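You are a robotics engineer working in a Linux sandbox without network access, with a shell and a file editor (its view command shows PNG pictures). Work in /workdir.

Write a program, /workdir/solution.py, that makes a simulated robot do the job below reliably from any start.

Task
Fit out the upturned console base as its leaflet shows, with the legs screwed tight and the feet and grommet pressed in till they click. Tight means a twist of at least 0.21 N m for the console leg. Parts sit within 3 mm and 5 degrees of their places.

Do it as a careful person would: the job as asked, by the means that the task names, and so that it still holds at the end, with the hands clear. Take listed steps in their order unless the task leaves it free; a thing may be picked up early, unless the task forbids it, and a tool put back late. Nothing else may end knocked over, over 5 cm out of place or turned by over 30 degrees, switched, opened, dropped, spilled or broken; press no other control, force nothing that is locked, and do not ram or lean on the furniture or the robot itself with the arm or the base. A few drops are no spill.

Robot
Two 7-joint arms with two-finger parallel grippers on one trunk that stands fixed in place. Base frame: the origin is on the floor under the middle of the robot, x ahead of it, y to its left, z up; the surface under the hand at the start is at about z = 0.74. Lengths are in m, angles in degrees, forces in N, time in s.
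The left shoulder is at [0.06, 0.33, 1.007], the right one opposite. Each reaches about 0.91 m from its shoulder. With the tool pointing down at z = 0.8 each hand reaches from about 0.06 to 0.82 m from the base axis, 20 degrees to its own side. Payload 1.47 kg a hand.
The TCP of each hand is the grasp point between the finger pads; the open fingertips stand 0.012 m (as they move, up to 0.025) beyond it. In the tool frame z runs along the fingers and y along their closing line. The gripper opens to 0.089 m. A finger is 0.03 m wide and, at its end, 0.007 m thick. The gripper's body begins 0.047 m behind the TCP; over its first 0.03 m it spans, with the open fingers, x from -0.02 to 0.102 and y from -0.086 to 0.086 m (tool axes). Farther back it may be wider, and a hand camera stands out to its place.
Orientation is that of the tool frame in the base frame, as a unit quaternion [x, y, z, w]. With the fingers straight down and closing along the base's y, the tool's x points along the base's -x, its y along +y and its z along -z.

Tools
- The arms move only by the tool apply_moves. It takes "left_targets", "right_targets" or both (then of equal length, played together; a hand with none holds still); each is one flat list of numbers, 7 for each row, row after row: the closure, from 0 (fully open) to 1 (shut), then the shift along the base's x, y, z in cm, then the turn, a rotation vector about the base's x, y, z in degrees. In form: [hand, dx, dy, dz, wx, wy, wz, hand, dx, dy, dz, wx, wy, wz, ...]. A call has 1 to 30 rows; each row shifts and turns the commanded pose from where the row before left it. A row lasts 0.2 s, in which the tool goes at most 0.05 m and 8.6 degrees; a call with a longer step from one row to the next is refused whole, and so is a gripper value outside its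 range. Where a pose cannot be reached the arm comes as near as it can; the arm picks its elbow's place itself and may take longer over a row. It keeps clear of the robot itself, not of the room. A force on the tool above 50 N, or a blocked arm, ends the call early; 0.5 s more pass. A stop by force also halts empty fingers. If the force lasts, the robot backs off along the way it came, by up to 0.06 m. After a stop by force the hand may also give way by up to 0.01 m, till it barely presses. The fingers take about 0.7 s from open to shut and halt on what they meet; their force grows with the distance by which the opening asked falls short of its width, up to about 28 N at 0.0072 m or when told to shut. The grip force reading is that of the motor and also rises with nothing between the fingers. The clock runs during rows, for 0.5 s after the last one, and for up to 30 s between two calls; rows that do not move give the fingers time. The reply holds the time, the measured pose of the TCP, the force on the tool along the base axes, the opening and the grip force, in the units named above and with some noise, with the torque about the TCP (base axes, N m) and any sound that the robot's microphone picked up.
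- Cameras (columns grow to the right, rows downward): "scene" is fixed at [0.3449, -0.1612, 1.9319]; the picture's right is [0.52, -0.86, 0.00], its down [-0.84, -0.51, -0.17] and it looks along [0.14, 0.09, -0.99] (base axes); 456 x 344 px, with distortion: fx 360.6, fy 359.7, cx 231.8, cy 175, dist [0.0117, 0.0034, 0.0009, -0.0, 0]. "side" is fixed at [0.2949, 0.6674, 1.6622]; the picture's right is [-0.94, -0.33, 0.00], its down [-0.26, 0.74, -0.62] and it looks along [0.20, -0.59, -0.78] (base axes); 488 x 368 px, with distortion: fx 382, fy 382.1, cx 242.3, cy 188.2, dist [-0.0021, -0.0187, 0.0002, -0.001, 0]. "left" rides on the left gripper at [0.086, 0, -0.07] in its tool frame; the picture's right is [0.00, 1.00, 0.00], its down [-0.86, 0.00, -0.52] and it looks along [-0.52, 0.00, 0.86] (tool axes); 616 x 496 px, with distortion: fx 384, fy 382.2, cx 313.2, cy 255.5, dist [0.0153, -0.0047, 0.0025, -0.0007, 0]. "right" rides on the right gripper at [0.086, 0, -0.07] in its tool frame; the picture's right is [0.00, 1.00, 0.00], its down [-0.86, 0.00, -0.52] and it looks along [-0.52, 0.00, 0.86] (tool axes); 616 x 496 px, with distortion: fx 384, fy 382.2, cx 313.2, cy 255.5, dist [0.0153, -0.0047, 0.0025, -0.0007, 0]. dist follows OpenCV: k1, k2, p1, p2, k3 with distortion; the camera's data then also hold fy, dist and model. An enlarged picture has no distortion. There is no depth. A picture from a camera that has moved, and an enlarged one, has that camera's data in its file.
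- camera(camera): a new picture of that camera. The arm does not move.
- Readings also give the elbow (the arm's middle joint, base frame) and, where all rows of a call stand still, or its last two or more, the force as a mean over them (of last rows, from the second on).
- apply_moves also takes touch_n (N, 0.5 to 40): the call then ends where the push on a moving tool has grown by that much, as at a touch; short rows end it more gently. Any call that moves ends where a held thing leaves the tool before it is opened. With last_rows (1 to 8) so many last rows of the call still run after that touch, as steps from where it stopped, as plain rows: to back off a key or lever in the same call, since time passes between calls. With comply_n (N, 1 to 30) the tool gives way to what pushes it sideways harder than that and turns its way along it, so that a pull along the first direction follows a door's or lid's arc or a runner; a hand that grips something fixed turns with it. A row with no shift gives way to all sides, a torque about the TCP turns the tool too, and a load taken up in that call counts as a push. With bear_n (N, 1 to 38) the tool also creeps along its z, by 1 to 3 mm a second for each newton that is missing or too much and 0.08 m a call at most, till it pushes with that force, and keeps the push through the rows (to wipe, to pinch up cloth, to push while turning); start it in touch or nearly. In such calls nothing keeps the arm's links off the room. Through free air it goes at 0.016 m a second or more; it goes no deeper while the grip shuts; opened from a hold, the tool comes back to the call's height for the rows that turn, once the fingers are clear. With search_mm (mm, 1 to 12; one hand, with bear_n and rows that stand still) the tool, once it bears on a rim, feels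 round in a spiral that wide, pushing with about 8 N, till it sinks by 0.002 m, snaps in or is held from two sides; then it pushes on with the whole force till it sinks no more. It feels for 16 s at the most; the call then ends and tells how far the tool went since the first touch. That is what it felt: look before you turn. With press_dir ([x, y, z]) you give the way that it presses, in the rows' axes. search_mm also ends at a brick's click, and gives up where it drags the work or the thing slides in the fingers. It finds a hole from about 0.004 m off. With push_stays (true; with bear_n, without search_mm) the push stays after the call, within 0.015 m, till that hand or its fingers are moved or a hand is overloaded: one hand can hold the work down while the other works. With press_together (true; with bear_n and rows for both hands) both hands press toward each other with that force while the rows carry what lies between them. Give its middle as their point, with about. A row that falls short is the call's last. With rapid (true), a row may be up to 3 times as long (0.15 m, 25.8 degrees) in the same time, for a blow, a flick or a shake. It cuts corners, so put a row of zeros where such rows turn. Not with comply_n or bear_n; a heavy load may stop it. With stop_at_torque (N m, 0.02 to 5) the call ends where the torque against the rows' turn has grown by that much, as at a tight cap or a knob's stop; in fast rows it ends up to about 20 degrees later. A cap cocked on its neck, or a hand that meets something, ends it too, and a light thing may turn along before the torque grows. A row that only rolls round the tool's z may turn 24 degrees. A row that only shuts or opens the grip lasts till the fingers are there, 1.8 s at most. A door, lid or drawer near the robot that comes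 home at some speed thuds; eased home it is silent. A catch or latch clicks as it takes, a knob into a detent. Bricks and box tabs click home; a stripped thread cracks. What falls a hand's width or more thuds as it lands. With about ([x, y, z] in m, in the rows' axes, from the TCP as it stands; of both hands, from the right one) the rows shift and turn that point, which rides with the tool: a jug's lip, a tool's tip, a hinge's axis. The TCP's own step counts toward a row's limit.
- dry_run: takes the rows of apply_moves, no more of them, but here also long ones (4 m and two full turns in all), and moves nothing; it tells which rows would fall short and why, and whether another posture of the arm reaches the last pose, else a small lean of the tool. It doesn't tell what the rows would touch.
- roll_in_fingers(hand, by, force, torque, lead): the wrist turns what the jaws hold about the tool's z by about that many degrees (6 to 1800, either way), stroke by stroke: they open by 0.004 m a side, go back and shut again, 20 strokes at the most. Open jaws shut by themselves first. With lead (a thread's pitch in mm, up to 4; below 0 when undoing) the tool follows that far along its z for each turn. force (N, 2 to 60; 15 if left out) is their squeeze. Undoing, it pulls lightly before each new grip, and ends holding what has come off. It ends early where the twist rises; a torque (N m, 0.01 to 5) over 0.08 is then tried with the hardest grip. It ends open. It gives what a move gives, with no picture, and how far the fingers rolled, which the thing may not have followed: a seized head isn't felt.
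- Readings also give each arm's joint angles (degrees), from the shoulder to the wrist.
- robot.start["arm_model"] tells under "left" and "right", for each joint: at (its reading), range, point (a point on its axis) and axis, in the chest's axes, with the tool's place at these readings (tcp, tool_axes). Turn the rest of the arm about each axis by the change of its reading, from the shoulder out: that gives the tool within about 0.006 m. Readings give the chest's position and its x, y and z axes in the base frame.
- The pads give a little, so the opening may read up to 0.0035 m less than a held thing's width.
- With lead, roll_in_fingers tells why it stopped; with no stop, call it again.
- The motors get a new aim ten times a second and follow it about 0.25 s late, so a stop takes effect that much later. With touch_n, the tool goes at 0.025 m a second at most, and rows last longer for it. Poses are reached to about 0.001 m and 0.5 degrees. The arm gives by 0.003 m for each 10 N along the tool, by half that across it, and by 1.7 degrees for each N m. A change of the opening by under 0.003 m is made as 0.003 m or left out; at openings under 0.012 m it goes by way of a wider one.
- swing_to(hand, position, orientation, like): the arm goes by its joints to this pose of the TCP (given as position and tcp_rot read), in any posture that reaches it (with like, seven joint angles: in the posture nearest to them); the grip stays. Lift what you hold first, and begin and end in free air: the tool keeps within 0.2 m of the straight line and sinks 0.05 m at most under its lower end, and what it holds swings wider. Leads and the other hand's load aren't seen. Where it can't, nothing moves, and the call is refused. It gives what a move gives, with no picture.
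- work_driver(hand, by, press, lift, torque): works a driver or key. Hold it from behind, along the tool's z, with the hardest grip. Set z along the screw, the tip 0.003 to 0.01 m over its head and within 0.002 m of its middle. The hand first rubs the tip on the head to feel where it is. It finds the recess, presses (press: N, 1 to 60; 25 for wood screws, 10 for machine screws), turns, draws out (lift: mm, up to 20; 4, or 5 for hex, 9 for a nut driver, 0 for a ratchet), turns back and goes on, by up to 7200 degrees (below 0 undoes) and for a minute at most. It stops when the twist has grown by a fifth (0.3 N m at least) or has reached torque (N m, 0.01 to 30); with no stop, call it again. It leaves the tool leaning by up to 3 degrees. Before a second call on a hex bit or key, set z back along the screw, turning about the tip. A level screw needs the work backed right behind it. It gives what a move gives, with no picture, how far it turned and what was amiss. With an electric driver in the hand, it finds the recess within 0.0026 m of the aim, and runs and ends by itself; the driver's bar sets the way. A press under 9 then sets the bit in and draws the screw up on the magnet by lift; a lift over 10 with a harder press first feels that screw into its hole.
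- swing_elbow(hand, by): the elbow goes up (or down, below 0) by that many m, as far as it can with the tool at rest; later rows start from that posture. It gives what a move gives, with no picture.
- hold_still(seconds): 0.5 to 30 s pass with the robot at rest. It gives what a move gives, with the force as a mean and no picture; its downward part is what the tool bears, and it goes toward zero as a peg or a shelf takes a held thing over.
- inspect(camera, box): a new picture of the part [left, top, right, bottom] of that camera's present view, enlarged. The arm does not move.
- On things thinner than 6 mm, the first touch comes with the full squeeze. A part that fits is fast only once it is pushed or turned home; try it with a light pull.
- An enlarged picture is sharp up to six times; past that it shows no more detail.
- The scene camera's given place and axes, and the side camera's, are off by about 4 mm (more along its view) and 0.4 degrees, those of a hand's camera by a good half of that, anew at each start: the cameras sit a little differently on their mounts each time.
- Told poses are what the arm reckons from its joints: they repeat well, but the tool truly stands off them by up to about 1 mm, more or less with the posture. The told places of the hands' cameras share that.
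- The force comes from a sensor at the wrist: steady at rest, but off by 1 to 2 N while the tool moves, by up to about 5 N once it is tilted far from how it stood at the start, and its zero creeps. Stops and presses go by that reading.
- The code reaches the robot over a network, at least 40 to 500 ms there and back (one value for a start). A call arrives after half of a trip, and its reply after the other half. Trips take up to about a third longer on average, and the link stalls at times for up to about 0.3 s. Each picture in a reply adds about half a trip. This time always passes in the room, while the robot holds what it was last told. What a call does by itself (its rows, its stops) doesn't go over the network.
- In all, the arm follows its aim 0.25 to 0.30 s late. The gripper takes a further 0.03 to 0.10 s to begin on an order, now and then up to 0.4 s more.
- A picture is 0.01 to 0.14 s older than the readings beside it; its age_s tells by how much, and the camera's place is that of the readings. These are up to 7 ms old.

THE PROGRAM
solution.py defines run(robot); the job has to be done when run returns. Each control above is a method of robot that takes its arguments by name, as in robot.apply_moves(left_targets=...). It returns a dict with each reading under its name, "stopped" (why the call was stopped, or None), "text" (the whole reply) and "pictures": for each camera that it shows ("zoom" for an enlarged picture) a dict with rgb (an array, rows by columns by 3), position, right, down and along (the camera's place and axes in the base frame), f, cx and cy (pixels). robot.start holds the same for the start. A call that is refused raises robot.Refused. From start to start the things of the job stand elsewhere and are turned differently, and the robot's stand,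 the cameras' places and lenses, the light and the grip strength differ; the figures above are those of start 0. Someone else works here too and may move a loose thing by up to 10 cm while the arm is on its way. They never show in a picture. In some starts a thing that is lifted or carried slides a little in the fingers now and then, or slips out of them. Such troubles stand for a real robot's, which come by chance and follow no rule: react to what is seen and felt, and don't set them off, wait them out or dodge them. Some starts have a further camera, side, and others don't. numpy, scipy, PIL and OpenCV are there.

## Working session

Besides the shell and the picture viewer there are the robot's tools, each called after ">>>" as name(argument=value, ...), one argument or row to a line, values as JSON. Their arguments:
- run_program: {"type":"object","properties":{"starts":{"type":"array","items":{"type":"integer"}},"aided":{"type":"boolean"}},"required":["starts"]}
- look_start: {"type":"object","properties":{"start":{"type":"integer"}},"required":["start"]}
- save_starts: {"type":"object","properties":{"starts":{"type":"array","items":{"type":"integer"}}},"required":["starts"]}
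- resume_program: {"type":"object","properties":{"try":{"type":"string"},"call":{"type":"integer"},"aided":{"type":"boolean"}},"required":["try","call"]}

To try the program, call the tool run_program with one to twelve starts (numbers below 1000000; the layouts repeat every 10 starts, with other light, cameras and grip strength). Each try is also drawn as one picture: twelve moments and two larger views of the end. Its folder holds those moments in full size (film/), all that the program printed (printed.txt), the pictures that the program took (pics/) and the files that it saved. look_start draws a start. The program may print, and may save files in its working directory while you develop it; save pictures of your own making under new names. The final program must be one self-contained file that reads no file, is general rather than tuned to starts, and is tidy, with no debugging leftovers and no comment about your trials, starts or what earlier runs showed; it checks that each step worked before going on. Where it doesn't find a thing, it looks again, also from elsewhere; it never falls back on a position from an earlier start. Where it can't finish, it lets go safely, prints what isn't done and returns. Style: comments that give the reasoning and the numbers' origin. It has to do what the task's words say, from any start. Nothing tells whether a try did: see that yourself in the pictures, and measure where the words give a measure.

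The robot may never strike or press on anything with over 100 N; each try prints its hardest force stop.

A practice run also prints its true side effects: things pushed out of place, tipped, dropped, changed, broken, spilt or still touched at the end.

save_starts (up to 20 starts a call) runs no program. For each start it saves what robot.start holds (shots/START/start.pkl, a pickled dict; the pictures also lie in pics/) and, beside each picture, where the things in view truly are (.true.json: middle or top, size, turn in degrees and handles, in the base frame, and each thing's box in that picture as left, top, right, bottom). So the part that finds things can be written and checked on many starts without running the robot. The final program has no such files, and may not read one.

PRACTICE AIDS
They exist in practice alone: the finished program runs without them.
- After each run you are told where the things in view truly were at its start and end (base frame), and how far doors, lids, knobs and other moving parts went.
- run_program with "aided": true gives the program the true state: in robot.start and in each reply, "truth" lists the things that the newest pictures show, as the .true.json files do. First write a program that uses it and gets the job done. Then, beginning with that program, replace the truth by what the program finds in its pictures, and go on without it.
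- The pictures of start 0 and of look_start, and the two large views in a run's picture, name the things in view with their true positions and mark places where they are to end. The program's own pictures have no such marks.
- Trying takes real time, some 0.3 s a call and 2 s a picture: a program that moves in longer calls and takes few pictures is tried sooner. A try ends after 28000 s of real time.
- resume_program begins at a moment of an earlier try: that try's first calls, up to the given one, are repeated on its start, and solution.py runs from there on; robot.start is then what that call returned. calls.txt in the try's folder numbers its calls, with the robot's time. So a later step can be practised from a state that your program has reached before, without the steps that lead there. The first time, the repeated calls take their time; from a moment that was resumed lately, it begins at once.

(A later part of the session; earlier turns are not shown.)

>>> resume_program(
  try="019_start52",
  call=620,
  aided=true,
)

```text
start 52: the program ran to its end; ended at 1287 s after 35 calls; force stops 0; side effects: pl plinth r is still touched; picture: runs/020_start52/film.png
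truly, at the start (base frame, m): leg plate middle [0.371, 0.295, 0.751], turned -149.0 degrees; leg plate middle [0.404, -0.231, 0.751], turned 87.0 degrees; leg plate middle [0.719, 0.205, 0.753], turned -178.0 degrees; leg plate middle [0.442, -0.467, 0.75], turned 19.0 degrees; plinth board middle [0.62, 0.316, 0.775], turned 180.0 degrees; plinth board middle [0.62, -0.556, 0.775], turned 0.0 degrees; console leg middle [0.786, 0.109, 0.756], turned 9.0 degrees; glide foot middle [0.397, -0.064, 0.751], turned -2.0 degrees; console leg middle [0.745, -0.482, 0.756], turned 16.0 degrees; glide foot middle [0.763, -0.161, 0.751], turned 2.0 degrees; console leg middle [0.719, 0.048, 0.756], turned 71.0 degrees; glide foot middle [0.358, 0.16, 0.751], turned -49.0 degrees; console leg middle [0.618, -0.369, 0.768], turned -153.0 degrees; glide foot middle [0.587, -0.45, 0.753], turned -90.0 degrees; cable grommet middle [0.772, -0.308, 0.751], turned -33.0 degrees; console base middle [0.585, -0.12, 0.773], turned -90.0 degrees
truly, at the end (base frame, m): leg plate middle [0.629, -0.025, 0.773], turned 90.0 degrees; leg plate middle [0.63, -0.215, 0.773], turned 89.0 degrees; leg plate middle [0.539, -0.025, 0.773], turned 90.0 degrees; leg plate middle [0.54, -0.215, 0.773], turned -90.0 degrees; plinth board middle [0.62, 0.316, 0.775], turned 180.0 degrees; plinth board middle [0.64, -0.12, 0.835], turned 90.0 degrees; console leg middle [0.539, -0.215, 0.814], turned -73.0 degrees; glide foot middle [0.397, -0.064, 0.751], turned -2.0 degrees; console leg middle [0.629, -0.025, 0.814], turned -119.0 degrees; glide foot middle [0.763, -0.161, 0.751], turned 2.0 degrees; console leg middle [0.539, -0.025, 0.814], turned -124.0 degrees; glide foot middle [0.358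, 0.16, 0.751], turned -49.0 degrees; console leg middle [0.629, -0.215, 0.814], turned 64.0 degrees; glide foot middle [0.587, -0.45, 0.753], turned -90.0 degrees; cable grommet middle [0.584, -0.12, 0.768], turned 58.0 degrees; console base middle [0.584, -0.12, 0.773], turned -90.0 degrees
down [-0.2  0.1  0.1][-0.1 -0.2  0. ] [-1.4 -0.2 -1.7] [  7. -24.  -1.] stopped in row 6 (right hand):
wiggle 3 1 0.5 [-0.4 -0.2  0.6][-0.2  0.2 -0.2] [-0.5 -1.2  1.9] [  9. -15.  23.] 
down [ 0.   0.2 -0. ][-0.  -0.3  0.2] [-0.9 -0.6 -0.6] [  4. -20.   4.] stopped in row 6 (right hand):
wiggle 3 1.5 0 [ 0.2 -0.   0.1][-0.  -0.2  0. ] [ 0.  -0.4  2.1] [ -3. -15.  14.] 
down [-0.2  0.2 -0.6][-0.1  0.1  0.2] [-1.5 -0.6 -1.1] [ -5. -24.   3.] stopped in row 5 (right hand):
bear 12 [-0.3  1.7  1.5][ 1.7 -0.1  0.2] [ 0.3 -1.1  9.8] [-9.  4.  7.] 
down [-1.  -1.4  5.5][ 0.2 -0.1  0. ] [ 1.3 -0.3 -3.1] [  4. -37.   1.] stopped in row 3 (right hand):
down [-0.  -0.7 -5.1][ 0.5 -0.  -0. ] [-1.3 -1.8 -2.7] [  5. -25.   6.] stopped in row 4 (right hand):
wiggle 3 1 0.5 [-0.  -0.7  0.2][ 0.1 -0.1  0. ] [ 0.5 -2.3  2.3] [ -6. -13.  21.] 
down [ 0.3 -0.9 -0.6][-0.1 -0.2  0. ] [-1.1 -1.4 -1.7] [ -7. -23.   6.] stopped in row 5 (right hand):
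wiggle 3 1.5 0 [-0.1 -0.3  0.3][ 0.2 -0.1  0. ] [-1.1 -2.3  2.3] [-19. -10.   9.] 
down [ 0.1 -0.7 -0.5][ 0.1 -0.1 -0.2] [-1.2 -1.1 -2.3] [  2. -24.   4.] stopped in row 4 (right hand):
bear 12 [-0.9  0.3 17.5][ 2.1  0.2 -0. ] [ 1.6  0.2 -1.4] [  0. -28.   2.] 
down [ 0.1 -0.7  0.2][ 0.2 -0.4  0. ] [-0.5  0.2 -0.4] [ -6. -17.   3.] stopped in row 6 (right hand):
wiggle 3 0 1 [-0.6 -1.2 21.8][-0.2 -0.2  0.2] [-0.5 -0.5 -1.2] [-11. -29.  16.] 
down [-0.1  0.4 -5.1][ 0.5 -0.  -0. ] [-2.1 -1.3 -1.7] [ -7. -22.  -1.] stopped in row 4 (right hand):
wiggle 3 1 0.5 [0.  0.3 0.7][ 0.4 -0.1  0.2] [-1.5 -0.4  2. ] [ -3. -13.  -2.] 
down [-0.3  0.2  0.2][-0.2  0.  -0. ] [-1.6 -0.9  0.1] [-14. -14.   1.] stopped in row 6 (right hand):
wiggle 3 1.5 0 [-0.1  0.  13.2][-0.1 -0.2  0. ] [-2.1 -2.1 -0.8] [ -8. -14.   0.] 
down [0.  0.  0.1][-0.  0. -0.] [-0.9 -0.4 -0.5] [ -3. -16.   0.] stopped in row 6 (right hand):
bear 12 [0.1 1.2 1.4][ 1.8 -0.  -0. ] [-0.4  0.  10. ] [-25.  13.  -1.] 
down [-0.9 -1.6  4.2][-0.3  0.  -0. ] [ 1.6  0.5 -1.7] [  4. -30.  -2.] stopped in row 3 (right hand):
```

```bash
cd /workdir; ls; wc -l src/*; cat src/d_bench.py
```

```text
ba.py
build.py
c1.py
c2.py
c3.py
c4.py
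c5.py
c6.py
c7.py
crop.py
dev.py
ed.py
f1.py
h1.py
hooks.py
ins.py
lg.sh
lib0.py
mc.py
mont.py
ov_arm.py
p1.py
pics
resume.py
runs
sh.py
shots
solution.py
src
start0
t1.py
t2.py
t3.py
t4.py
t5.py
t6.py
t7.py
t8.py
t9.py
tr.py
v
why.py
x.py
   77 src/a_geom.py
   94 src/arm0.py
  107 src/b_shapes.py
  181 src/c_vision.py
  246 src/d_bench.py
  114 src/e_hand.py
  213 src/f_arm.py
  148 src/g_plan.py
  401 src/h_job.py
 1581 total
# ---------------------------------------------------------------- the bench

CELL = 2 * MM
GRID = np.dstack(np.meshgrid(np.arange(0.0, 1.1, CELL), np.arange(-0.8, 0.8, CELL), 0.0, indexing='ij'))
JIG = Shape([lattice((-106, 106), (-156, 156), (-30, -6))], spacing=1.0)

# The ways a part can lie, as turns about its own x, the likely ones first. They follow from the
# shapes: a plate tips from its pins onto a long edge, a foot from its stem onto its rim.
RESTS = {'grommet': ((0, 180), (72, 90)),
         'plate': ((0, 23, -23), (180, 120, -120, 90, -90)),
         'leg': ((90,), (0, 180)),
         'plinth': ((0,), (180, -22, -154, 90, -90)),
         'foot': ((0, 180), (35, 90))}
PAINT = {'grommet': ['red'], 'plate': ['dark', 'light'], 'leg': ['brass', 'dark', 'light', 'red'],
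         'plinth': ['red', 'dark', 'light'], 'foot': ['dark', 'light']}
# The turns about its own z that leave a part as it is; the other kinds are round.
SPINS = {'plate': (0, 180), 'plinth': (0,)}
# Beliefs in a part: enough to go by, and enough to look no further.
LIKELY, SURE = 0.45, 0.63


@dataclass(eq=False)
class Part:
    kind: str
    pose: np.ndarray
    fitted: bool = False

    @property
    def shape(self):
        return SHAPES[self.kind]


def cells(points):
    """The index of the grid cell under each point."""
    index = np.rint((points[..., :2] - GRID[0, 0, :2]) / CELL).astype(int)
    return index[..., 0].clip(0, GRID.shape[0] - 1), index[..., 1].clip(0, GRID.shape[1] - 1)


def widened(heights, margin):
    size = 2 * round(margin / CELL) + 1
    return cv2.dilate(heights.astype(np.float32), cv2.getStructuringElement(cv2.MORPH_ELLIPSE, (size, size)))


def patches(mask):
    """The convex outline (column, row) of each connected patch of a grid mask, the largest first."""
    contours = cv2.findContours(mask.astype(np.uint8), cv2.RETR_EXTERNAL, cv2.CHAIN_APPROX_SIMPLE)[0]
    return sorted(map(cv2.convexHull, contours), key=cv2.contourArea, reverse=True)


def rectangle(outline, height):
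    """The rectangle round a patch: its pose, with x along it, its length and its width."""
    (column, row), (width, length), angle = cv2.minAreaRect(outline)
    middle = GRID[0, 0] + [row * CELL, column * CELL, height]
    return shift(*middle) @ turn(z=90 * (width > length) - angle), max(width, length) * CELL, min(width, length) * CELL


def plan_view(views, height):
    """For each colour, the share of the views that show it over each cell at this height.
    The views agree on a thing only at its true height."""
    total, count = np.zeros((*GRID.shape[:2], len(COLOURS)), np.float32), 1e-6
    for view in views:
        pixels = view.project(GRID + height * UP)[0]
        shown = sample(view.clear, pixels)[..., None]
        total, count = total + shown * sample(view.colours, pixels), count + shown
    return dict(zip(COLOURS, np.moveaxis(total / count, 2, 0)))


def stamp(heights, shape, pose):
    """Raises a height map to the top of the shape."""
    for corners, planes in zip(shape.solids, shape.planes):
        rows, columns = cells(carry(pose, corners))
        window = slice(rows.min(), rows.max() + 1), slice(columns.min(), columns.max() + 1)
        planes = planes @ inverse(pose)
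        rise = planes[:, 2] + 1e-9
        crossing = -(GRID[window] @ planes[:, :3].T + planes[:, 3]) / rise
        top, bottom = crossing[..., rise > 0].min(axis=2), crossing[..., rise < 0].max(axis=2)
        heights[window] = np.maximum(heights[window], np.where(top > bottom, top, 0))


def headroom(heights, poses, points):
    """For each pose, how far the points that it carries stay above a height map."""
    def lowest(poses, points):
        placed = carry(poses, points)
        return (placed[..., 2] - heights[cells(placed)]).min(axis=1)

    poses = np.reshape(poses, (-1, 4, 4))
    room = lowest(poses, points[::13])
    # Only poses that a few of the points have not ruled out are worth all of them.
    for batch in np.array_split(np.flatnonzero(room > 0), 1 + len(poses) // 200):
        room[batch] = lowest(poses[batch], points)
    return room


def belief(part, support, views):
    """How well (0 to 1) the views bear a part out: half by the support of its edges,
    half by how much more of its colours lies within its outline than just round it."""
    within, around = [], []
    for view in views:
        mask = view.silhouette(part.shape.solids, part.pose)
        band = cv2.dilate(mask, np.ones((round(15 * view.zoom),) * 2)) - cv2.dilate(mask, np.ones((3, 3)))
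        within.append(view.colours[mask * view.clear > 0])
        around.append(view.colours[band * view.clear > 0])
    if min(sum(map(len, within)), sum(map(len, around))) == 0:
        return 0.0
    excess = np.vstack(within).mean(axis=0) - np.vstack(around).mean(axis=0)
    return (support + sum(max(0, excess[COLOURS.index(name)]) for name in PAINT[part.kind])) / 2


def best_views(views, points):
    """The three views that show most of these points, and from nearest."""
    shown = [view for view in views if view.shows(points).mean() > 0.4]
    return sorted(shown, key=lambda view: np.linalg.norm(view.eye - points.mean(axis=0)) - view.shows(points).mean())[:3]


class Bench:
    """What lies where: the fixed things as a height map, and the parts."""

    def __init__(self, base):
        self.base, self.parts = base, []
        self.level, self.wall = JIG.lowest(base), -np.inf
        self.fixed = np.full(GRID.shape[:2], self.level, np.float32)
        self.bare = self.open = np.ones(GRID.shape[:2], bool)

    def relief(self, without=None):
        heights = self.fixed.copy()
        for part in self.parts:
            if part is not without:
                stamp(heights, part.shape, part.pose)
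        return heights

    def loose(self, kind):
        return [part for part in self.parts if part.kind == kind and not part.fitted]

    def settle(self, part):
        """Evens out the scatter of a fit: a part that is within 4 degrees of upright or level is so,
        and it does not sink into what it lies on. A round part's x is laid level."""
        axis, tilt = part.pose[:3, 2], tilt_of(part.pose)
        heading = np.degrees(np.arctan2(axis[0], -axis[1]))
        spin = 0 if part.kind not in SPINS else heading_of(turn(x=-tilt) @ turn(z=-heading) @ part.pose)
        square = 90 * round(tilt / 90)
        pose = shift(*part.pose[:3, 3]) @ turn(z=heading) @ turn(x=square if abs(tilt - square) < 4 else tilt) @ turn(z=spin)
        body = carry(pose, part.shape.solids[0])
        sunk = max(self.level - part.shape.lowest(pose), self.fixed[cells(body)].min() - body[:, 2].min())
        part.pose = shift(z=max(0, sunk - MM)) @ pose

    def map_fixtures(self, views):
        ground, trays = plan_view(views, self.level), plan_view(views, self.level + 14 * MM)
        top = cv2.fillConvexPoly(np.zeros(GRID.shape[:2], np.uint8), patches(ground['green'] > 0.5)[0], 1) > 0
        heights = np.zeros(GRID.shape[:2], np.float32)
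        for outline in patches(ndimage.binary_opening(top & (trays['wood'] > 0.6))):
            # Trays are 12 mm high, the small block and the rails 16 mm; anything smaller is a stain.
            area = cv2.contourArea(outline) * CELL ** 2
            if area > 0.03 ** 2:
                cv2.fillConvexPoly(heights, outline, 0.012 if area > 0.1 ** 2 else 0.016)
        for outline in patches((heights > 0) & (trays['dark'] + trays['light'] > 0.3)):
            # Steel pegs stand 8 mm out of the trays.
            if cv2.contourArea(outline) * CELL ** 2 < 0.011 ** 2:
                cv2.circle(heights, np.rint(outline.mean(axis=(0, 1))).astype(int).tolist(), 2, 0.020, -1)

        # The leaflet is the one wide thing behind the base. It leans back by 28 degrees and is 0.28 m high.
        covered = top & (ground['green'] + ground['wood'] < 0.3) & (GRID[..., 0] > self.base[0, 3] + 0.15)
        leaflet = np.maximum.accumulate(ndimage.binary_opening(covered, np.ones((15, 75))), axis=0)
        heights = np.maximum(heights, np.minimum(1.9 * CELL * np.cumsum(leaflet, axis=0), 0.3))
        # A wall stands 10 mm from the bench's right end.
        self.wall = np.median(GRID[0, np.argmax(top[top.any(axis=1)], axis=1), 1]) - 0.010
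        heights[:, GRID[0, :, 1] < self.wall] = 2.0

        self.fixed = heights + self.level
        stamp(self.fixed, JIG, self.base)
        stamp(self.fixed, BASE, self.base)
        self.open = widened(~top | leaflet, 8 * MM) == 0
        self.bare = self.open & (self.fixed < self.level + MM)

    def find_parts(self, views, counts):
        """Finds the loose parts anew: patches of their colours tell where to look, their edges how they lie."""
        self.parts = [part for part in self.parts if part.fitted]
        plans = [plan_view(views, self.level + height * MM) for height in (12, 26, 42, 64)]
        on_base = np.zeros(GRID.shape[:2])
        stamp(on_base, JIG, self.base)
        for plan in plans:
            # Glare can make a dark part look light; on the white base only dark tells.
            plan['grey'] = plan['dark'] + plan['light'] * (on_base == 0)

        for plan in (plans[3], plans[0]):
            strips = [rectangle(outline, 0) for outline in patches(self.vacant() & (plan['red'] > 0.55))[:6]]
            # A strip that is too short may be either end of a board.
            self.explain([pose @ shift(x=end * (0.27 - length) / 2) for pose, length, _ in strips if length > 0.12
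                          for end in ((0,) if length > 0.24 else (0, 1, -1))], ['plinth'], views, counts)
        for colour, size, share, kinds in (('brass', 8, 0.06, ['leg']), ('red', 15, 0.1, ['grommet']),
                                           ('grey', 14, 0.18, ['foot', 'plate'])):
            blobs = [cv2.GaussianBlur(marks, (0, 0), size * MM / CELL) - cv2.GaussianBlur(marks, (0, 0), 3 * size * MM / CELL)
                     for marks in np.array([plan[colour] for plan in plans[:3]]) * self.vacant()]
            blobs = np.max(blobs, axis=0)
            peaks = (blobs > share) & (blobs == widened(blobs, 0.016))
            self.explain([shift(*spot) for spot in GRID[peaks][np.argsort(-blobs[peaks])[:12]]], kinds, views, counts)

    def explain(self, spots, kinds, views, counts):
        """Adds the parts that lie at these spots: first the plain cases, then, while
        parts are missing, those that lie in an odd way or are poorly seen."""
        def missing():
            return [kind for kind in kinds if sum(part.kind == kind for part in self.parts) < counts[kind]]

        def add(score, part, limit):
            if score > limit and part.kind in missing() and all(
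                    np.linalg.norm(part.pose[:3, 3] - other.pose[:3, 3]) > 0.022 for other in self.parts):
                self.settle(part)
                self.parts.append(part)
                LOG('found', part.kind, round(score, 2), DESC(part.pose))
            elif limit == LIKELY and score > 0.38 and part not in self.parts: LOG('  dropped', part.kind, round(score, 2), DESC(part.pose))

        guesses = [(0.0, None)] * len(spots)
        for odd, (index, spot) in itertools.product((0, 1), enumerate(spots)):
            if guesses[index][0] <= SURE:
                tried = [self.identify(kind, tilt, spot, views) for kind in missing() for tilt in RESTS[kind][odd]]
                guesses[index] = max([guesses[index]] + tried, key=lambda guess: guess[0])
                add(*guesses[index], SURE)
        for guess in sorted(guesses, key=lambda guess: -guess[0]):
            add(*guess, LIKELY)

    def vacant(self):
        """Where a part that isn't known yet may lie."""
        return self.open & (widened(self.relief() > self.fixed, 4 * MM) == 0)

    def identify(self, kind, tilt, spot, views):
        """How a part of this kind and tilt would best explain a patch of colour, and the belief in it."""
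        shape = SHAPES[kind]
        ground = self.fixed[cells(carry(spot, lattice(range(-24, 25, 8), range(-24, 25, 8), [0])))]
        low, high = np.percentile(np.minimum(ground, self.level + 0.035), [10, 90])
        # Stems and pins sink up to 13 mm into the holes of trays and block.
        rises = np.arange(max(self.level, low - 13 * MM), high + 3 * MM, 4 * MM) / MM
        span = np.arange(-18, 19, 3) if kind in ('leg', 'plinth') else np.arange(-9, 10, 3)
        headings = {'plinth': (-1.5, 0, 1.5, 178.5, 180, 181.5),
                    'plate': range(0, 180, 12)}.get(kind, range(0, 360, 10) if tilt % 180 else [0])
        # The patch marks a leg's brass end, and the middle of the other parts.
        poses = [shape.resting(spot @ turn(z=heading) @ turn(x=tilt) @ shift(z=24 * MM * (kind == 'leg')), 0)
                 for heading in headings]
        views = best_views(views, carry(shift(z=high) @ poses[0], shape.points))
        guesses = []
        for pose in search(shape, poses, lattice(span, span, rises), views):
            pose, support = fit(shape, pose, views, give=(5, 5, 5, 3, 3, 10))
            part = Part(kind, pose)
            sunk = max(0, rises[0] - 3 - shape.lowest(pose) / MM)
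            guesses.append((belief(part, support, views) - 0.03 * sunk, part))
        return max(guesses, key=lambda guess: guess[0])
```

```bash
cd /workdir; cat src/h_job.py
```

```text
# ---------------------------------------------------------------- the job

# The task gives the bench's height; the jig holds the base's face 30 mm above it.
BASE_HEIGHT = 0.74 + 0.030
# Legs are tight at 0.21 N m. This leaves room for the wrist sensor's error.
TIGHT = 0.3
# How far back along the tool the hand stands to look at a part before it closes in.
NEAR, FAR = 0.045, 0.09


class Job:
    def __init__(self, robot):
        self.robot, self.setbacks = robot, (Trouble, robot.Refused)
        self.bench, self.seats = Bench(shift(z=BASE_HEIGHT)), leaflet_seats()
        self.counts = Counter(seat.kind for seat in self.seats)
        # For the present seat: where the tool has gone for a part, and what the microphone has heard.
        self.tried, self.sounds = [], []
        self.arms = Arm(robot, 'left', self.sounds), Arm(robot, 'right', self.sounds)

    # ------------------------------------------------------------ looking

    def prepare(self):
        left, right = self.arms
        # The left hand moves away before it turns, since the cameras stand out by 0.11 m.
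        left.move(shift(*[0.42, 0.28, 1.07] - left.pose[:3, 3]) @ left.pose)
        left.travel(left.parked, self.bench)
        # The right forearm may begin next to a wall. It swings clear if the hand turns well out in front.
        right.travel(downward(0.48, -0.22, 1.07, 0), self.bench)
        right.travel(right.parked, self.bench)
        base = self.find_base(left)
        for arm in self.arms:
            self.calibrate(arm, base)
        self.bench = Bench(shift(*(right.base - left.base)[:3, 3] / 2) @ left.base)
        self.survey(fixtures=True)

    def find_base(self, arm):
        """The base is a bright rectangle of 280 by 180 mm with studs and holes in the right places."""
        for x, y in ((0.55, 0.05), (0.55, -0.12), (0.55, 0.3), (0.42, 0.05), (0.42, -0.12)):
            arm.travel(downward(x, y, 1.08, 0, 12), self.bench)
            view = arm.look()
            plan = sample(cv2.medianBlur(view.rgb.min(axis=2), 5) * view.clear, view.project(GRID + BASE_HEIGHT * UP)[0])
            for share in (0.8, 0.7, 0.6, 0.9, 0.5):
                bright = ndimage.binary_opening(plan > share * np.percentile(plan[plan > 0], 97), iterations=3)
                for outline in patches(bright)[:3]:
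                    pose, length, width = rectangle(outline, BASE_HEIGHT)
                    if abs(length - 0.28) < 0.02 and abs(width - 0.18) < 0.02:
                        pose = pose @ turn(z=-90 * np.sign(pose[1, 0]))
                        pose, support = fit(BASE, pose, [view], (10, 10, 5, 1, 1, 3), reaches=(6, 4, 3, 2, 1.3, 0.8))
                        LOG('base', DESC(pose), round(support, 2), share)
                        if support > 0.5:
                            return shift(*pose[:2, 3], BASE_HEIGHT) @ turn(z=heading_of(pose))
        raise Trouble('the console base is not to be seen')

    def calibrate(self, arm, base):
        """Finds the camera's seat, its colour cast and the base, all as this arm reckons them."""
        self.make_room(arm)
        arm.jaws(WIDEST)
        arm.mount, arm.white = np.eye(4), np.ones(3)
        x, y = base[:2, 3]
        # The last pose is over bare board between the near studs.
        poses = [downward(x - 0.02, y + 0.04 * arm.side, BASE_HEIGHT + height, heading * arm.side)
                 for heading, height in ((-165, 0.16), (-80, 0.19), (80, 0.16), (0, 0.21))] + [base @ downward(-0.055, 0, 0.1, 0)]
        views = []
        for pose, strain in zip(poses, arm.postures(poses, self.bench)[1]):
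            if strain < np.inf or pose is poses[-1]:
                arm.travel(pose, self.bench)
                views.append(arm.look())

        arm.jaws(0)
        contact = base @ downward(-0.055, 0, fingertip(0), 0)
        arm.move(shift(z=0.012) @ contact)
        touched = arm.move(shift(z=-0.012) @ contact, speed=0.008, touch_n=3)
        height = arm.pose[2, 3] - contact[2, 3]
        arm.move(poses[-1])
        arm.jaws(WIDEST)
        arm.mount, arm.base, count, misfit = calibrate(views, shift(z=height) @ base)
        LOG('calibrated', arm.name, DESC(arm.base), 'mount', DESC(arm.mount), count, round(misfit, 2), touched)
        if not touched or count < 3 or misfit > 1:
            raise Trouble(f'the {arm.name} arm cannot make out where the base is')
        white = np.mean([np.median(view.rgb[view.silhouette(BASE.solids, arm.base) * view.clear > 0], axis=0) for view in views], axis=0)
        arm.white = white / white.mean()
        arm.travel(arm.parked, self.bench)

    def survey(self, fixtures=False):
        """Each hand looks over its half of the bench, and from further places if parts are missing."""
        views = []
        for spots in ([(0.46, 0.12, 0), (0.55, 0.12, 12), (0.66, 0.12, 25), (0.66, 0.34, 25), (0.55, 0.34, 12), (0.46, 0.34, 0)],
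                      [(0.36, 0.28, 0), (0.36, 0.06, 0), (0.52, 0.02, 10), (0.68, 0.02, 30), (0.72, 0.24, 32), (0.52, 0.23, 10)]):
            for arm in self.arms:
                self.make_room(arm)
                arm.jaws(WIDEST)
                for x, y, lean in spots:
                    pose = downward(x, self.bench.base[1, 3] + arm.side * y, 1.05, 0, lean)
                    if arm.postures(pose, self.bench)[1][0] < np.inf:
                        arm.travel(pose, self.bench)
                        views.append(arm.look())
            if fixtures:
                self.bench.map_fixtures(views)
            self.bench.find_parts(views, self.counts)
            if len(self.bench.parts) == sum(self.counts.values()):
                return

    def study(self, arm, part, tool):
        """Looks closely at a part on the way in to this pose, and corrects where it lies."""
        views = []
        for back in (FAR, NEAR):
            arm.travel(tool @ shift(z=-back), self.bench)
            views.append(arm.look(carry(part.pose, part.shape.corners)))
            starts = [part.pose] + search(part.shape, [part.pose], lattice(*[range(-6, 7, 2)] * 3), views)
            pose, support = max((fit(part.shape, start, views, (5, 5, 5, 3, 3, 5)) for start in starts), key=lambda found: found[1])
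            trust = belief(Part(part.kind, pose), fit(part.shape, pose, views[-1:], [1] * 6, reaches=[0.6])[1], views[-1:])
            LOG('  study', DESC(pose), f'support {support:.2f} belief {trust:.2f}', ERR(arm, part.kind, pose))
            if trust < LIKELY or apart(part.pose, pose)[0] > 0.012:
                raise Trouble(f'the {part.kind} is no longer where it was')
            part.pose = pose
        self.bench.settle(part)

    def check_hold(self, arm):
        """Looks how the part sits in the fingers. It can only have slid along the pads, or turned about their line."""
        shape, held, pads = arm.part.shape, arm.held, arm.hold @ shift(z=fingertip(arm.opening) - 5 * MM)
        views = [arm.look(carry(held, shape.corners))]
        pose, support = fit(shape, held, views, (1, 0.3, 0.5, 0.05, 0.05, 2), reaches=(1.3, 0.8, 0.6, 0.6), pivot=pads)
        turned = [held @ pads @ turn(y=angle) @ inverse(pads) for angle in range(-30, 31, 5)]
        slides = lattice(np.arange(-15, 16, 1.5), [0], np.arange(-9, 16, 1.5)) @ arm.pose[:3, :3].T
        LOG('  hold', OFF(held @ pads, pose @ pads), f'support {support:.2f}', ERR(arm, arm.part.kind, pose))
        slid, better = max((fit(shape, start, views, (5, 0.3, 5, 0.05, 5, 2), reaches=(1.3, 0.8, 0.6, 0.6), pivot=pads)
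                            for start in [pose] + search(shape, turned, slides, views, keep=3)), key=lambda found: found[1])
        # A free fit always gains a little by following glints and shadows.
        if better > support + 0.06:
            LOG('  SLID', OFF(held @ pads, slid @ pads), f'support {better:.2f}', ERR(arm, arm.part.kind, slid))
            pose, support = slid, better
        if support < 0.35:
            raise Trouble(f'the {arm.part.kind} does not show in the {arm.name} hand as it should')
        arm.hold = inverse(pose) @ arm.pose

    def sits(self, arm, kind, pose):
        """Looks whether a part sits at this pose, within the 3 mm and 5 degrees that the task allows."""
        views = [arm.look(carry(pose, SHAPES[kind].corners))]
        found, support = fit(SHAPES[kind], pose, views, (3, 3, 1, 0.5, 0.5, 2), reaches=(2, 1.3, 0.8, 0.6, 0.6))
        LOG('  seat', OFF(pose, found), f'support {support:.2f}', ERR(arm, kind, found))
        distance, angle = apart(pose, found)
        return support > 0.5 and distance < 3 * MM and (angle if kind in SPINS else tilt_of(found)) < 5

    # ------------------------------------------------------------ handling

    def make_room(self, arm):
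        for other in self.arms:
            if other is not arm and apart(other.pose, other.parked)[0] > 0.01:
                other.travel(other.parked, self.bench)

    def close_on(self, arm, part, grip):
        """Goes in along the fingers, feeling for anything in the way, and grips."""
        goal = part.pose @ grip.tool
        arm.jaws(grip.opening * MM)
        arm.travel(goal @ shift(z=-NEAR), self.bench)
        arm.move(goal, speed=0.025, touch_n=4)
        if apart(arm.pose, goal)[0] > 3 * MM:
            raise Trouble(f'the fingers met something on their way to the {part.kind}')
        arm.jaws(0)
        LOG('  grip', round(arm.opening / MM, 1), OFF(goal, arm.pose), arm.read('force'))
        # The pads give by up to 3.5 mm.
        if not -4.5 < arm.opening / MM - grip.width < 2:
            arm.jaws(grip.opening * MM)
            raise Trouble(f'the fingers did not close squarely on the {part.kind}')
        # The pads have drawn the part to their middle.
        arm.part, arm.hold = part, grip.tool @ shift(*(inverse(goal) @ arm.pose)[:3, 3] * [1, 0, 1])

    def let_go(self, arm):
        part, arm.part = arm.part, None
        arm.jaws(arm.opening + (PLAY + 2) * MM)
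        arm.move(arm.pose @ shift(z=-NEAR), speed=0.06)

    def pick_up(self, seat, parts):
        """Takes the handiest of these parts for the seat. Returns the arm, the grip's width and the route on."""
        def bias(part, tool):
            # What has fallen on the base is in the way. Outer parts are in one arm's reach only, so they go first.
            on_base = np.all(np.abs((inverse(self.bench.base) @ part.pose)[:2, 3]) < (0.1, 0.15))
            return -20 * on_base - 2 * abs(part.pose[1, 3]) + 2 * sum(np.abs(tool - pose).max() < 0.3 and apart(tool, pose)[0] < 0.02 for pose in earlier)

        earlier = list(self.tried)
        arm, part, grip, _ = Planner(self.bench, self.arms, seat).choose(self.arms, parts, bias)
        self.tried.append(part.pose @ grip.tool)
        self.make_room(arm)
        arm.jaws(grip.opening * MM)
        self.study(arm, part, self.tried[-1])
        here = arm.pose
        _, _, grip, route = Planner(self.bench, self.arms, seat).choose(
            [arm], [part], lambda part, tool: bias(part, tool) + np.linalg.norm(tool - here))
        self.close_on(arm, part, grip)
        self.bench.parts.remove(part)
        # Straight up, out of any hole or stand and off any stud or leg.
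        arm.move(shift(z=0.055 if part.kind == 'plinth' else 0.03) @ arm.pose, speed=0.05)
        self.check_hold(arm)
        return arm, grip.width, route

    def hand_over(self, giver, pose, taker, grip):
        part = giver.part
        self.bring(giver, pose)
        part.pose = giver.held
        taker.jaws(grip.opening * MM)
        taker.travel(part.pose @ grip.tool @ shift(z=-FAR), self.bench)
        self.close_on(taker, part, grip)
        self.let_go(giver)
        giver.move(giver.pose @ shift(z=NEAR - FAR))
        self.make_room(taker)
        self.check_hold(taker)

    def bring(self, arm, pose):
        """Carries the part to this pose, and makes up for any slide on the way."""
        arm.travel(pose @ arm.hold, self.bench)
        self.check_hold(arm)
        arm.move(pose @ arm.hold)

    def set_down(self, arm, seat):
        """Puts the part on a free spot of the bench: upright if that can be done, else as it lay."""
        part, planner = arm.part, Planner(self.bench, self.arms, seat)
        for route in (planner.onto_bench, planner.aside):
            if (pose := route(arm, part, arm.hold, round(arm.opening / MM))) is not None:
                break
        else:
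            raise Trouble(f'there is no free spot for the {part.kind}')
        self.bring(arm, shift(z=0.02) @ pose)
        arm.move(shift(z=-3 * MM) @ pose @ arm.hold, speed=0.01, touch_n=3)
        LOG('  set down', OFF(pose, arm.held), arm.reply['stopped'] is not None)
        if apart(arm.held, pose)[0] > 6 * MM:
            raise Trouble(f'something is in the way of the {part.kind} on the bench')
        self.let_go(arm)
        part.pose = pose
        self.bench.parts.append(part)

    # ------------------------------------------------------------ fitting

    def insert(self, arm, seat, home):
        """Lowers the part into its seat. If it catches, a light push takes it over the chamfers,
        a spiral finds the hole, and a slight turn finds the holes for a plate's pins."""
        def caught():
            LOG('  insert', OFF(home, arm.held), arm.read('force'), self.sounds)
            return arm.held[2, 3] - home[2, 3] > seat.rest + 2.5 * MM

        for _ in range(3):
            self.bring(arm, shift(z=seat.entry + 0.015) @ home)
            arm.move(shift(z=seat.rest - MM) @ home @ arm.hold, speed=0.012, touch_n=3)
            if caught():
                arm.bear(6, 1.5 + (arm.held[2, 3] - home[2, 3]) / 0.012)
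            if caught() and arm.held[2, 3] - home[2, 3] > seat.entry - 5 * MM:
                arm.rows([np.zeros(6)] * 5, bear_n=8, search_mm=3)
            for angle in (4, -8, 4) if seat.kind == 'plate' else ():
                if caught():
                    arm.rows([[0, 0, 0, 0, 0, angle / 10]] * 10, bear_n=5)
            if not caught():
                return
            arm.move(shift(z=home[2, 3] + seat.entry + 0.015 - arm.held[2, 3]) @ arm.pose, speed=0.04)
        raise Trouble(f'the {seat.kind} does not go into its seat')

    def press(self, arm, seat, home):
        """Presses ever harder till the click: first in the grip, then, as that slides from about 20 N on, with the fingertips."""
        def clicked():
            return any('snap' in sound for sound in self.sounds)

        def push(newtons):
            lowest = arm.pose[2, 3] - 5 * MM
            for force in newtons:
                if not clicked() and arm.pose[2, 3] > lowest:
                    arm.bear(force, 2)
                    LOG('  press', force, round((arm.pose[2, 3] - lowest) / MM - 5, 1), arm.read('force'), self.sounds)

        if arm.part:
            push([14])
            self.let_go(arm)
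        if not clicked():
            # Half open, the tips span the grommet's hole.
            opening = 0.026 if seat.kind == 'grommet' else 0
            top = downward(*home[:2, 3], home[2, 3] + 11 * MM + fingertip(opening), heading_of(arm.pose))
            arm.jaws(opening)
            arm.move(shift(z=0.015) @ top)
            arm.move(shift(z=-2 * MM) @ top, speed=0.012, touch_n=3)
            push([22, 30, 38])
            arm.move(shift(z=NEAR) @ top)
            arm.jaws(0.06)
        if not clicked():
            raise Trouble(f'the {seat.kind} did not click')

    def screw(self, arm, seat, home):
        """Grips the leg anew, square on its stud, and rolls it down its four turns of 1.25 mm till it is tight."""
        arm.part = None
        arm.jaws(0.042)
        arm.move(downward(*home[:2, 3], home[2, 3] + seat.rest + 8 * MM + fingertip(0.032), heading_of(arm.pose)), speed=0.025, touch_n=4)
        # A call ends by itself after about a minute, or some 1000 degrees.
        for _ in range(3):
            arm.call(self.robot.roll_in_fingers, True, hand=arm.name, by=900, force=20, torque=TIGHT, lead=1.25)
            arm.closure = 1 - arm.opening / WIDEST
            LOG('  screw', arm.reply['fingers rolled'], arm.reply['strokes'], arm.reply['stopped'], self.sounds)
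            if 'torque asked' in (arm.reply['stopped'] or ''):
                arm.move(shift(z=NEAR) @ arm.pose)
                return
        raise Trouble('the leg does not get tight')

    def deliver(self, seat):
        """Gets a part into the seat, in as many stages as that takes. Returns the arm and the part's pose at home."""
        for _ in range(4):
            arm, width, route = self.pick_up(seat, self.bench.loose(seat.kind))
            planner = Planner(self.bench, self.arms, seat)
            if route is Planner.into_other_hand and (meeting := planner.into_other_hand(arm, arm.part, arm.hold, width)):
                self.hand_over(arm, *meeting)
                arm, width, route = meeting[1], meeting[2].width, Planner.into_seat
            if route is Planner.into_seat and (home := planner.into_seat(arm, arm.part, arm.hold, width)) is not None:
                self.insert(arm, seat, home)
                return arm, home
            self.set_down(arm, seat)
        raise Trouble(f'no grip on the {seat.kind} leads to its seat')

    def revisit(self, seat):
        """The same, if a part has stayed in the seat after a setback."""
        grip = grips_for(seat.kind)[0]
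        for arm in self.arms:
            home = Planner(self.bench, self.arms, seat).into_seat(arm, None, grip.tool, grip.width)
            if home is not None:
                self.make_room(arm)
                arm.jaws(0.06)
                arm.travel(home @ grip.tool @ shift(z=-FAR), self.bench)
                if any(self.sits(arm, seat.kind, shift(z=height) @ home) for height in {seat.rest, 0}):
                    arm.move(home @ grip.tool @ shift(z=-NEAR))
                    return arm, home
                break
        return None

    def make_fast(self, seat, arm, home):
        if seat.kind in ('grommet', 'foot'):
            self.press(arm, seat, home)
        elif seat.kind == 'leg':
            self.screw(arm, seat, home)
        elif arm.part:
            self.let_go(arm)
        if not self.sits(arm, seat.kind, home):
            raise Trouble(f'the {seat.kind} does not sit in its place')
        self.bench.parts.append(Part(seat.kind, self.bench.base @ seat.place, fitted=True))

    # ------------------------------------------------------------ the whole

    def free_hands(self, seat):
        """Backs off, lays down what is held, and parks both arms. A step that fails doesn't hold up the next."""
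        for arm in sorted(self.arms, key=lambda arm: arm.part is not None):
            if arm.part is None and apart(arm.pose, arm.parked)[0] < 0.01:
                continue
            with suppress(*self.setbacks):
                arm.move(shift(z=NEAR) @ arm.pose if arm.part else arm.pose @ shift(z=-NEAR), speed=0.025, touch_n=15)
            with suppress(*self.setbacks):
                if arm.part:
                    self.set_down(arm, seat)
            with suppress(*self.setbacks):
                if arm.part:
                    arm.move(shift(z=self.bench.level - arm.pose[2, 3]) @ arm.pose, speed=0.02, touch_n=4)
                    self.let_go(arm)
            with suppress(*self.setbacks):
                arm.travel(arm.parked, self.bench)

    def persist(self, task, seat):
        """Tries a task again after each setback, six times in all, and tells whether it worked."""
        for attempt in range(6):
            try:
                task(seat, attempt)
                return True
            except self.setbacks as setback:
                print(f'{seat}: {setback}')
                LOGTROUBLE(self, setback)
                self.free_hands(seat)
        return False

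    def fill(self, seat, attempt):
        if attempt == 0:
            self.tried.clear()
            self.sounds.clear()
        elif placed := self.revisit(seat):
            return self.make_fast(seat, *placed)
        else:
            self.survey()
        self.make_fast(seat, *self.deliver(seat))

    def fetch_feet(self, seat, attempt):
        """Once the far plinth stands, no hand gets at a foot close behind it, midway between the arms."""
        if attempt > 0:
            self.survey()
        for foot in self.bench.loose('foot'):
            if 0.1 < foot.pose[0, 3] - self.bench.base[0, 3] < 0.17 and abs(foot.pose[1, 3]) < 0.12:
                self.set_down(self.pick_up(seat, [foot])[0], seat)

    def work(self):
        """Fills the seats in order, and returns those that are left."""
        todo = list(self.seats)
        if self.persist(lambda *_: self.prepare(), todo[0]):
            while todo and self.persist(self.fill, todo[0]):
                LOGDONE(self, todo[0])
                if todo.pop(0).kind == 'leg' and todo[0].kind == 'plinth':
                    self.persist(self.fetch_feet, todo[-1])
        self.free_hands(self.seats[0])
        return todo


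def run(robot):
    left = Job(robot).work()
    print('Not done: ' + ', '.join(map(str, left)) if left else 'The console base is fitted out.')
```

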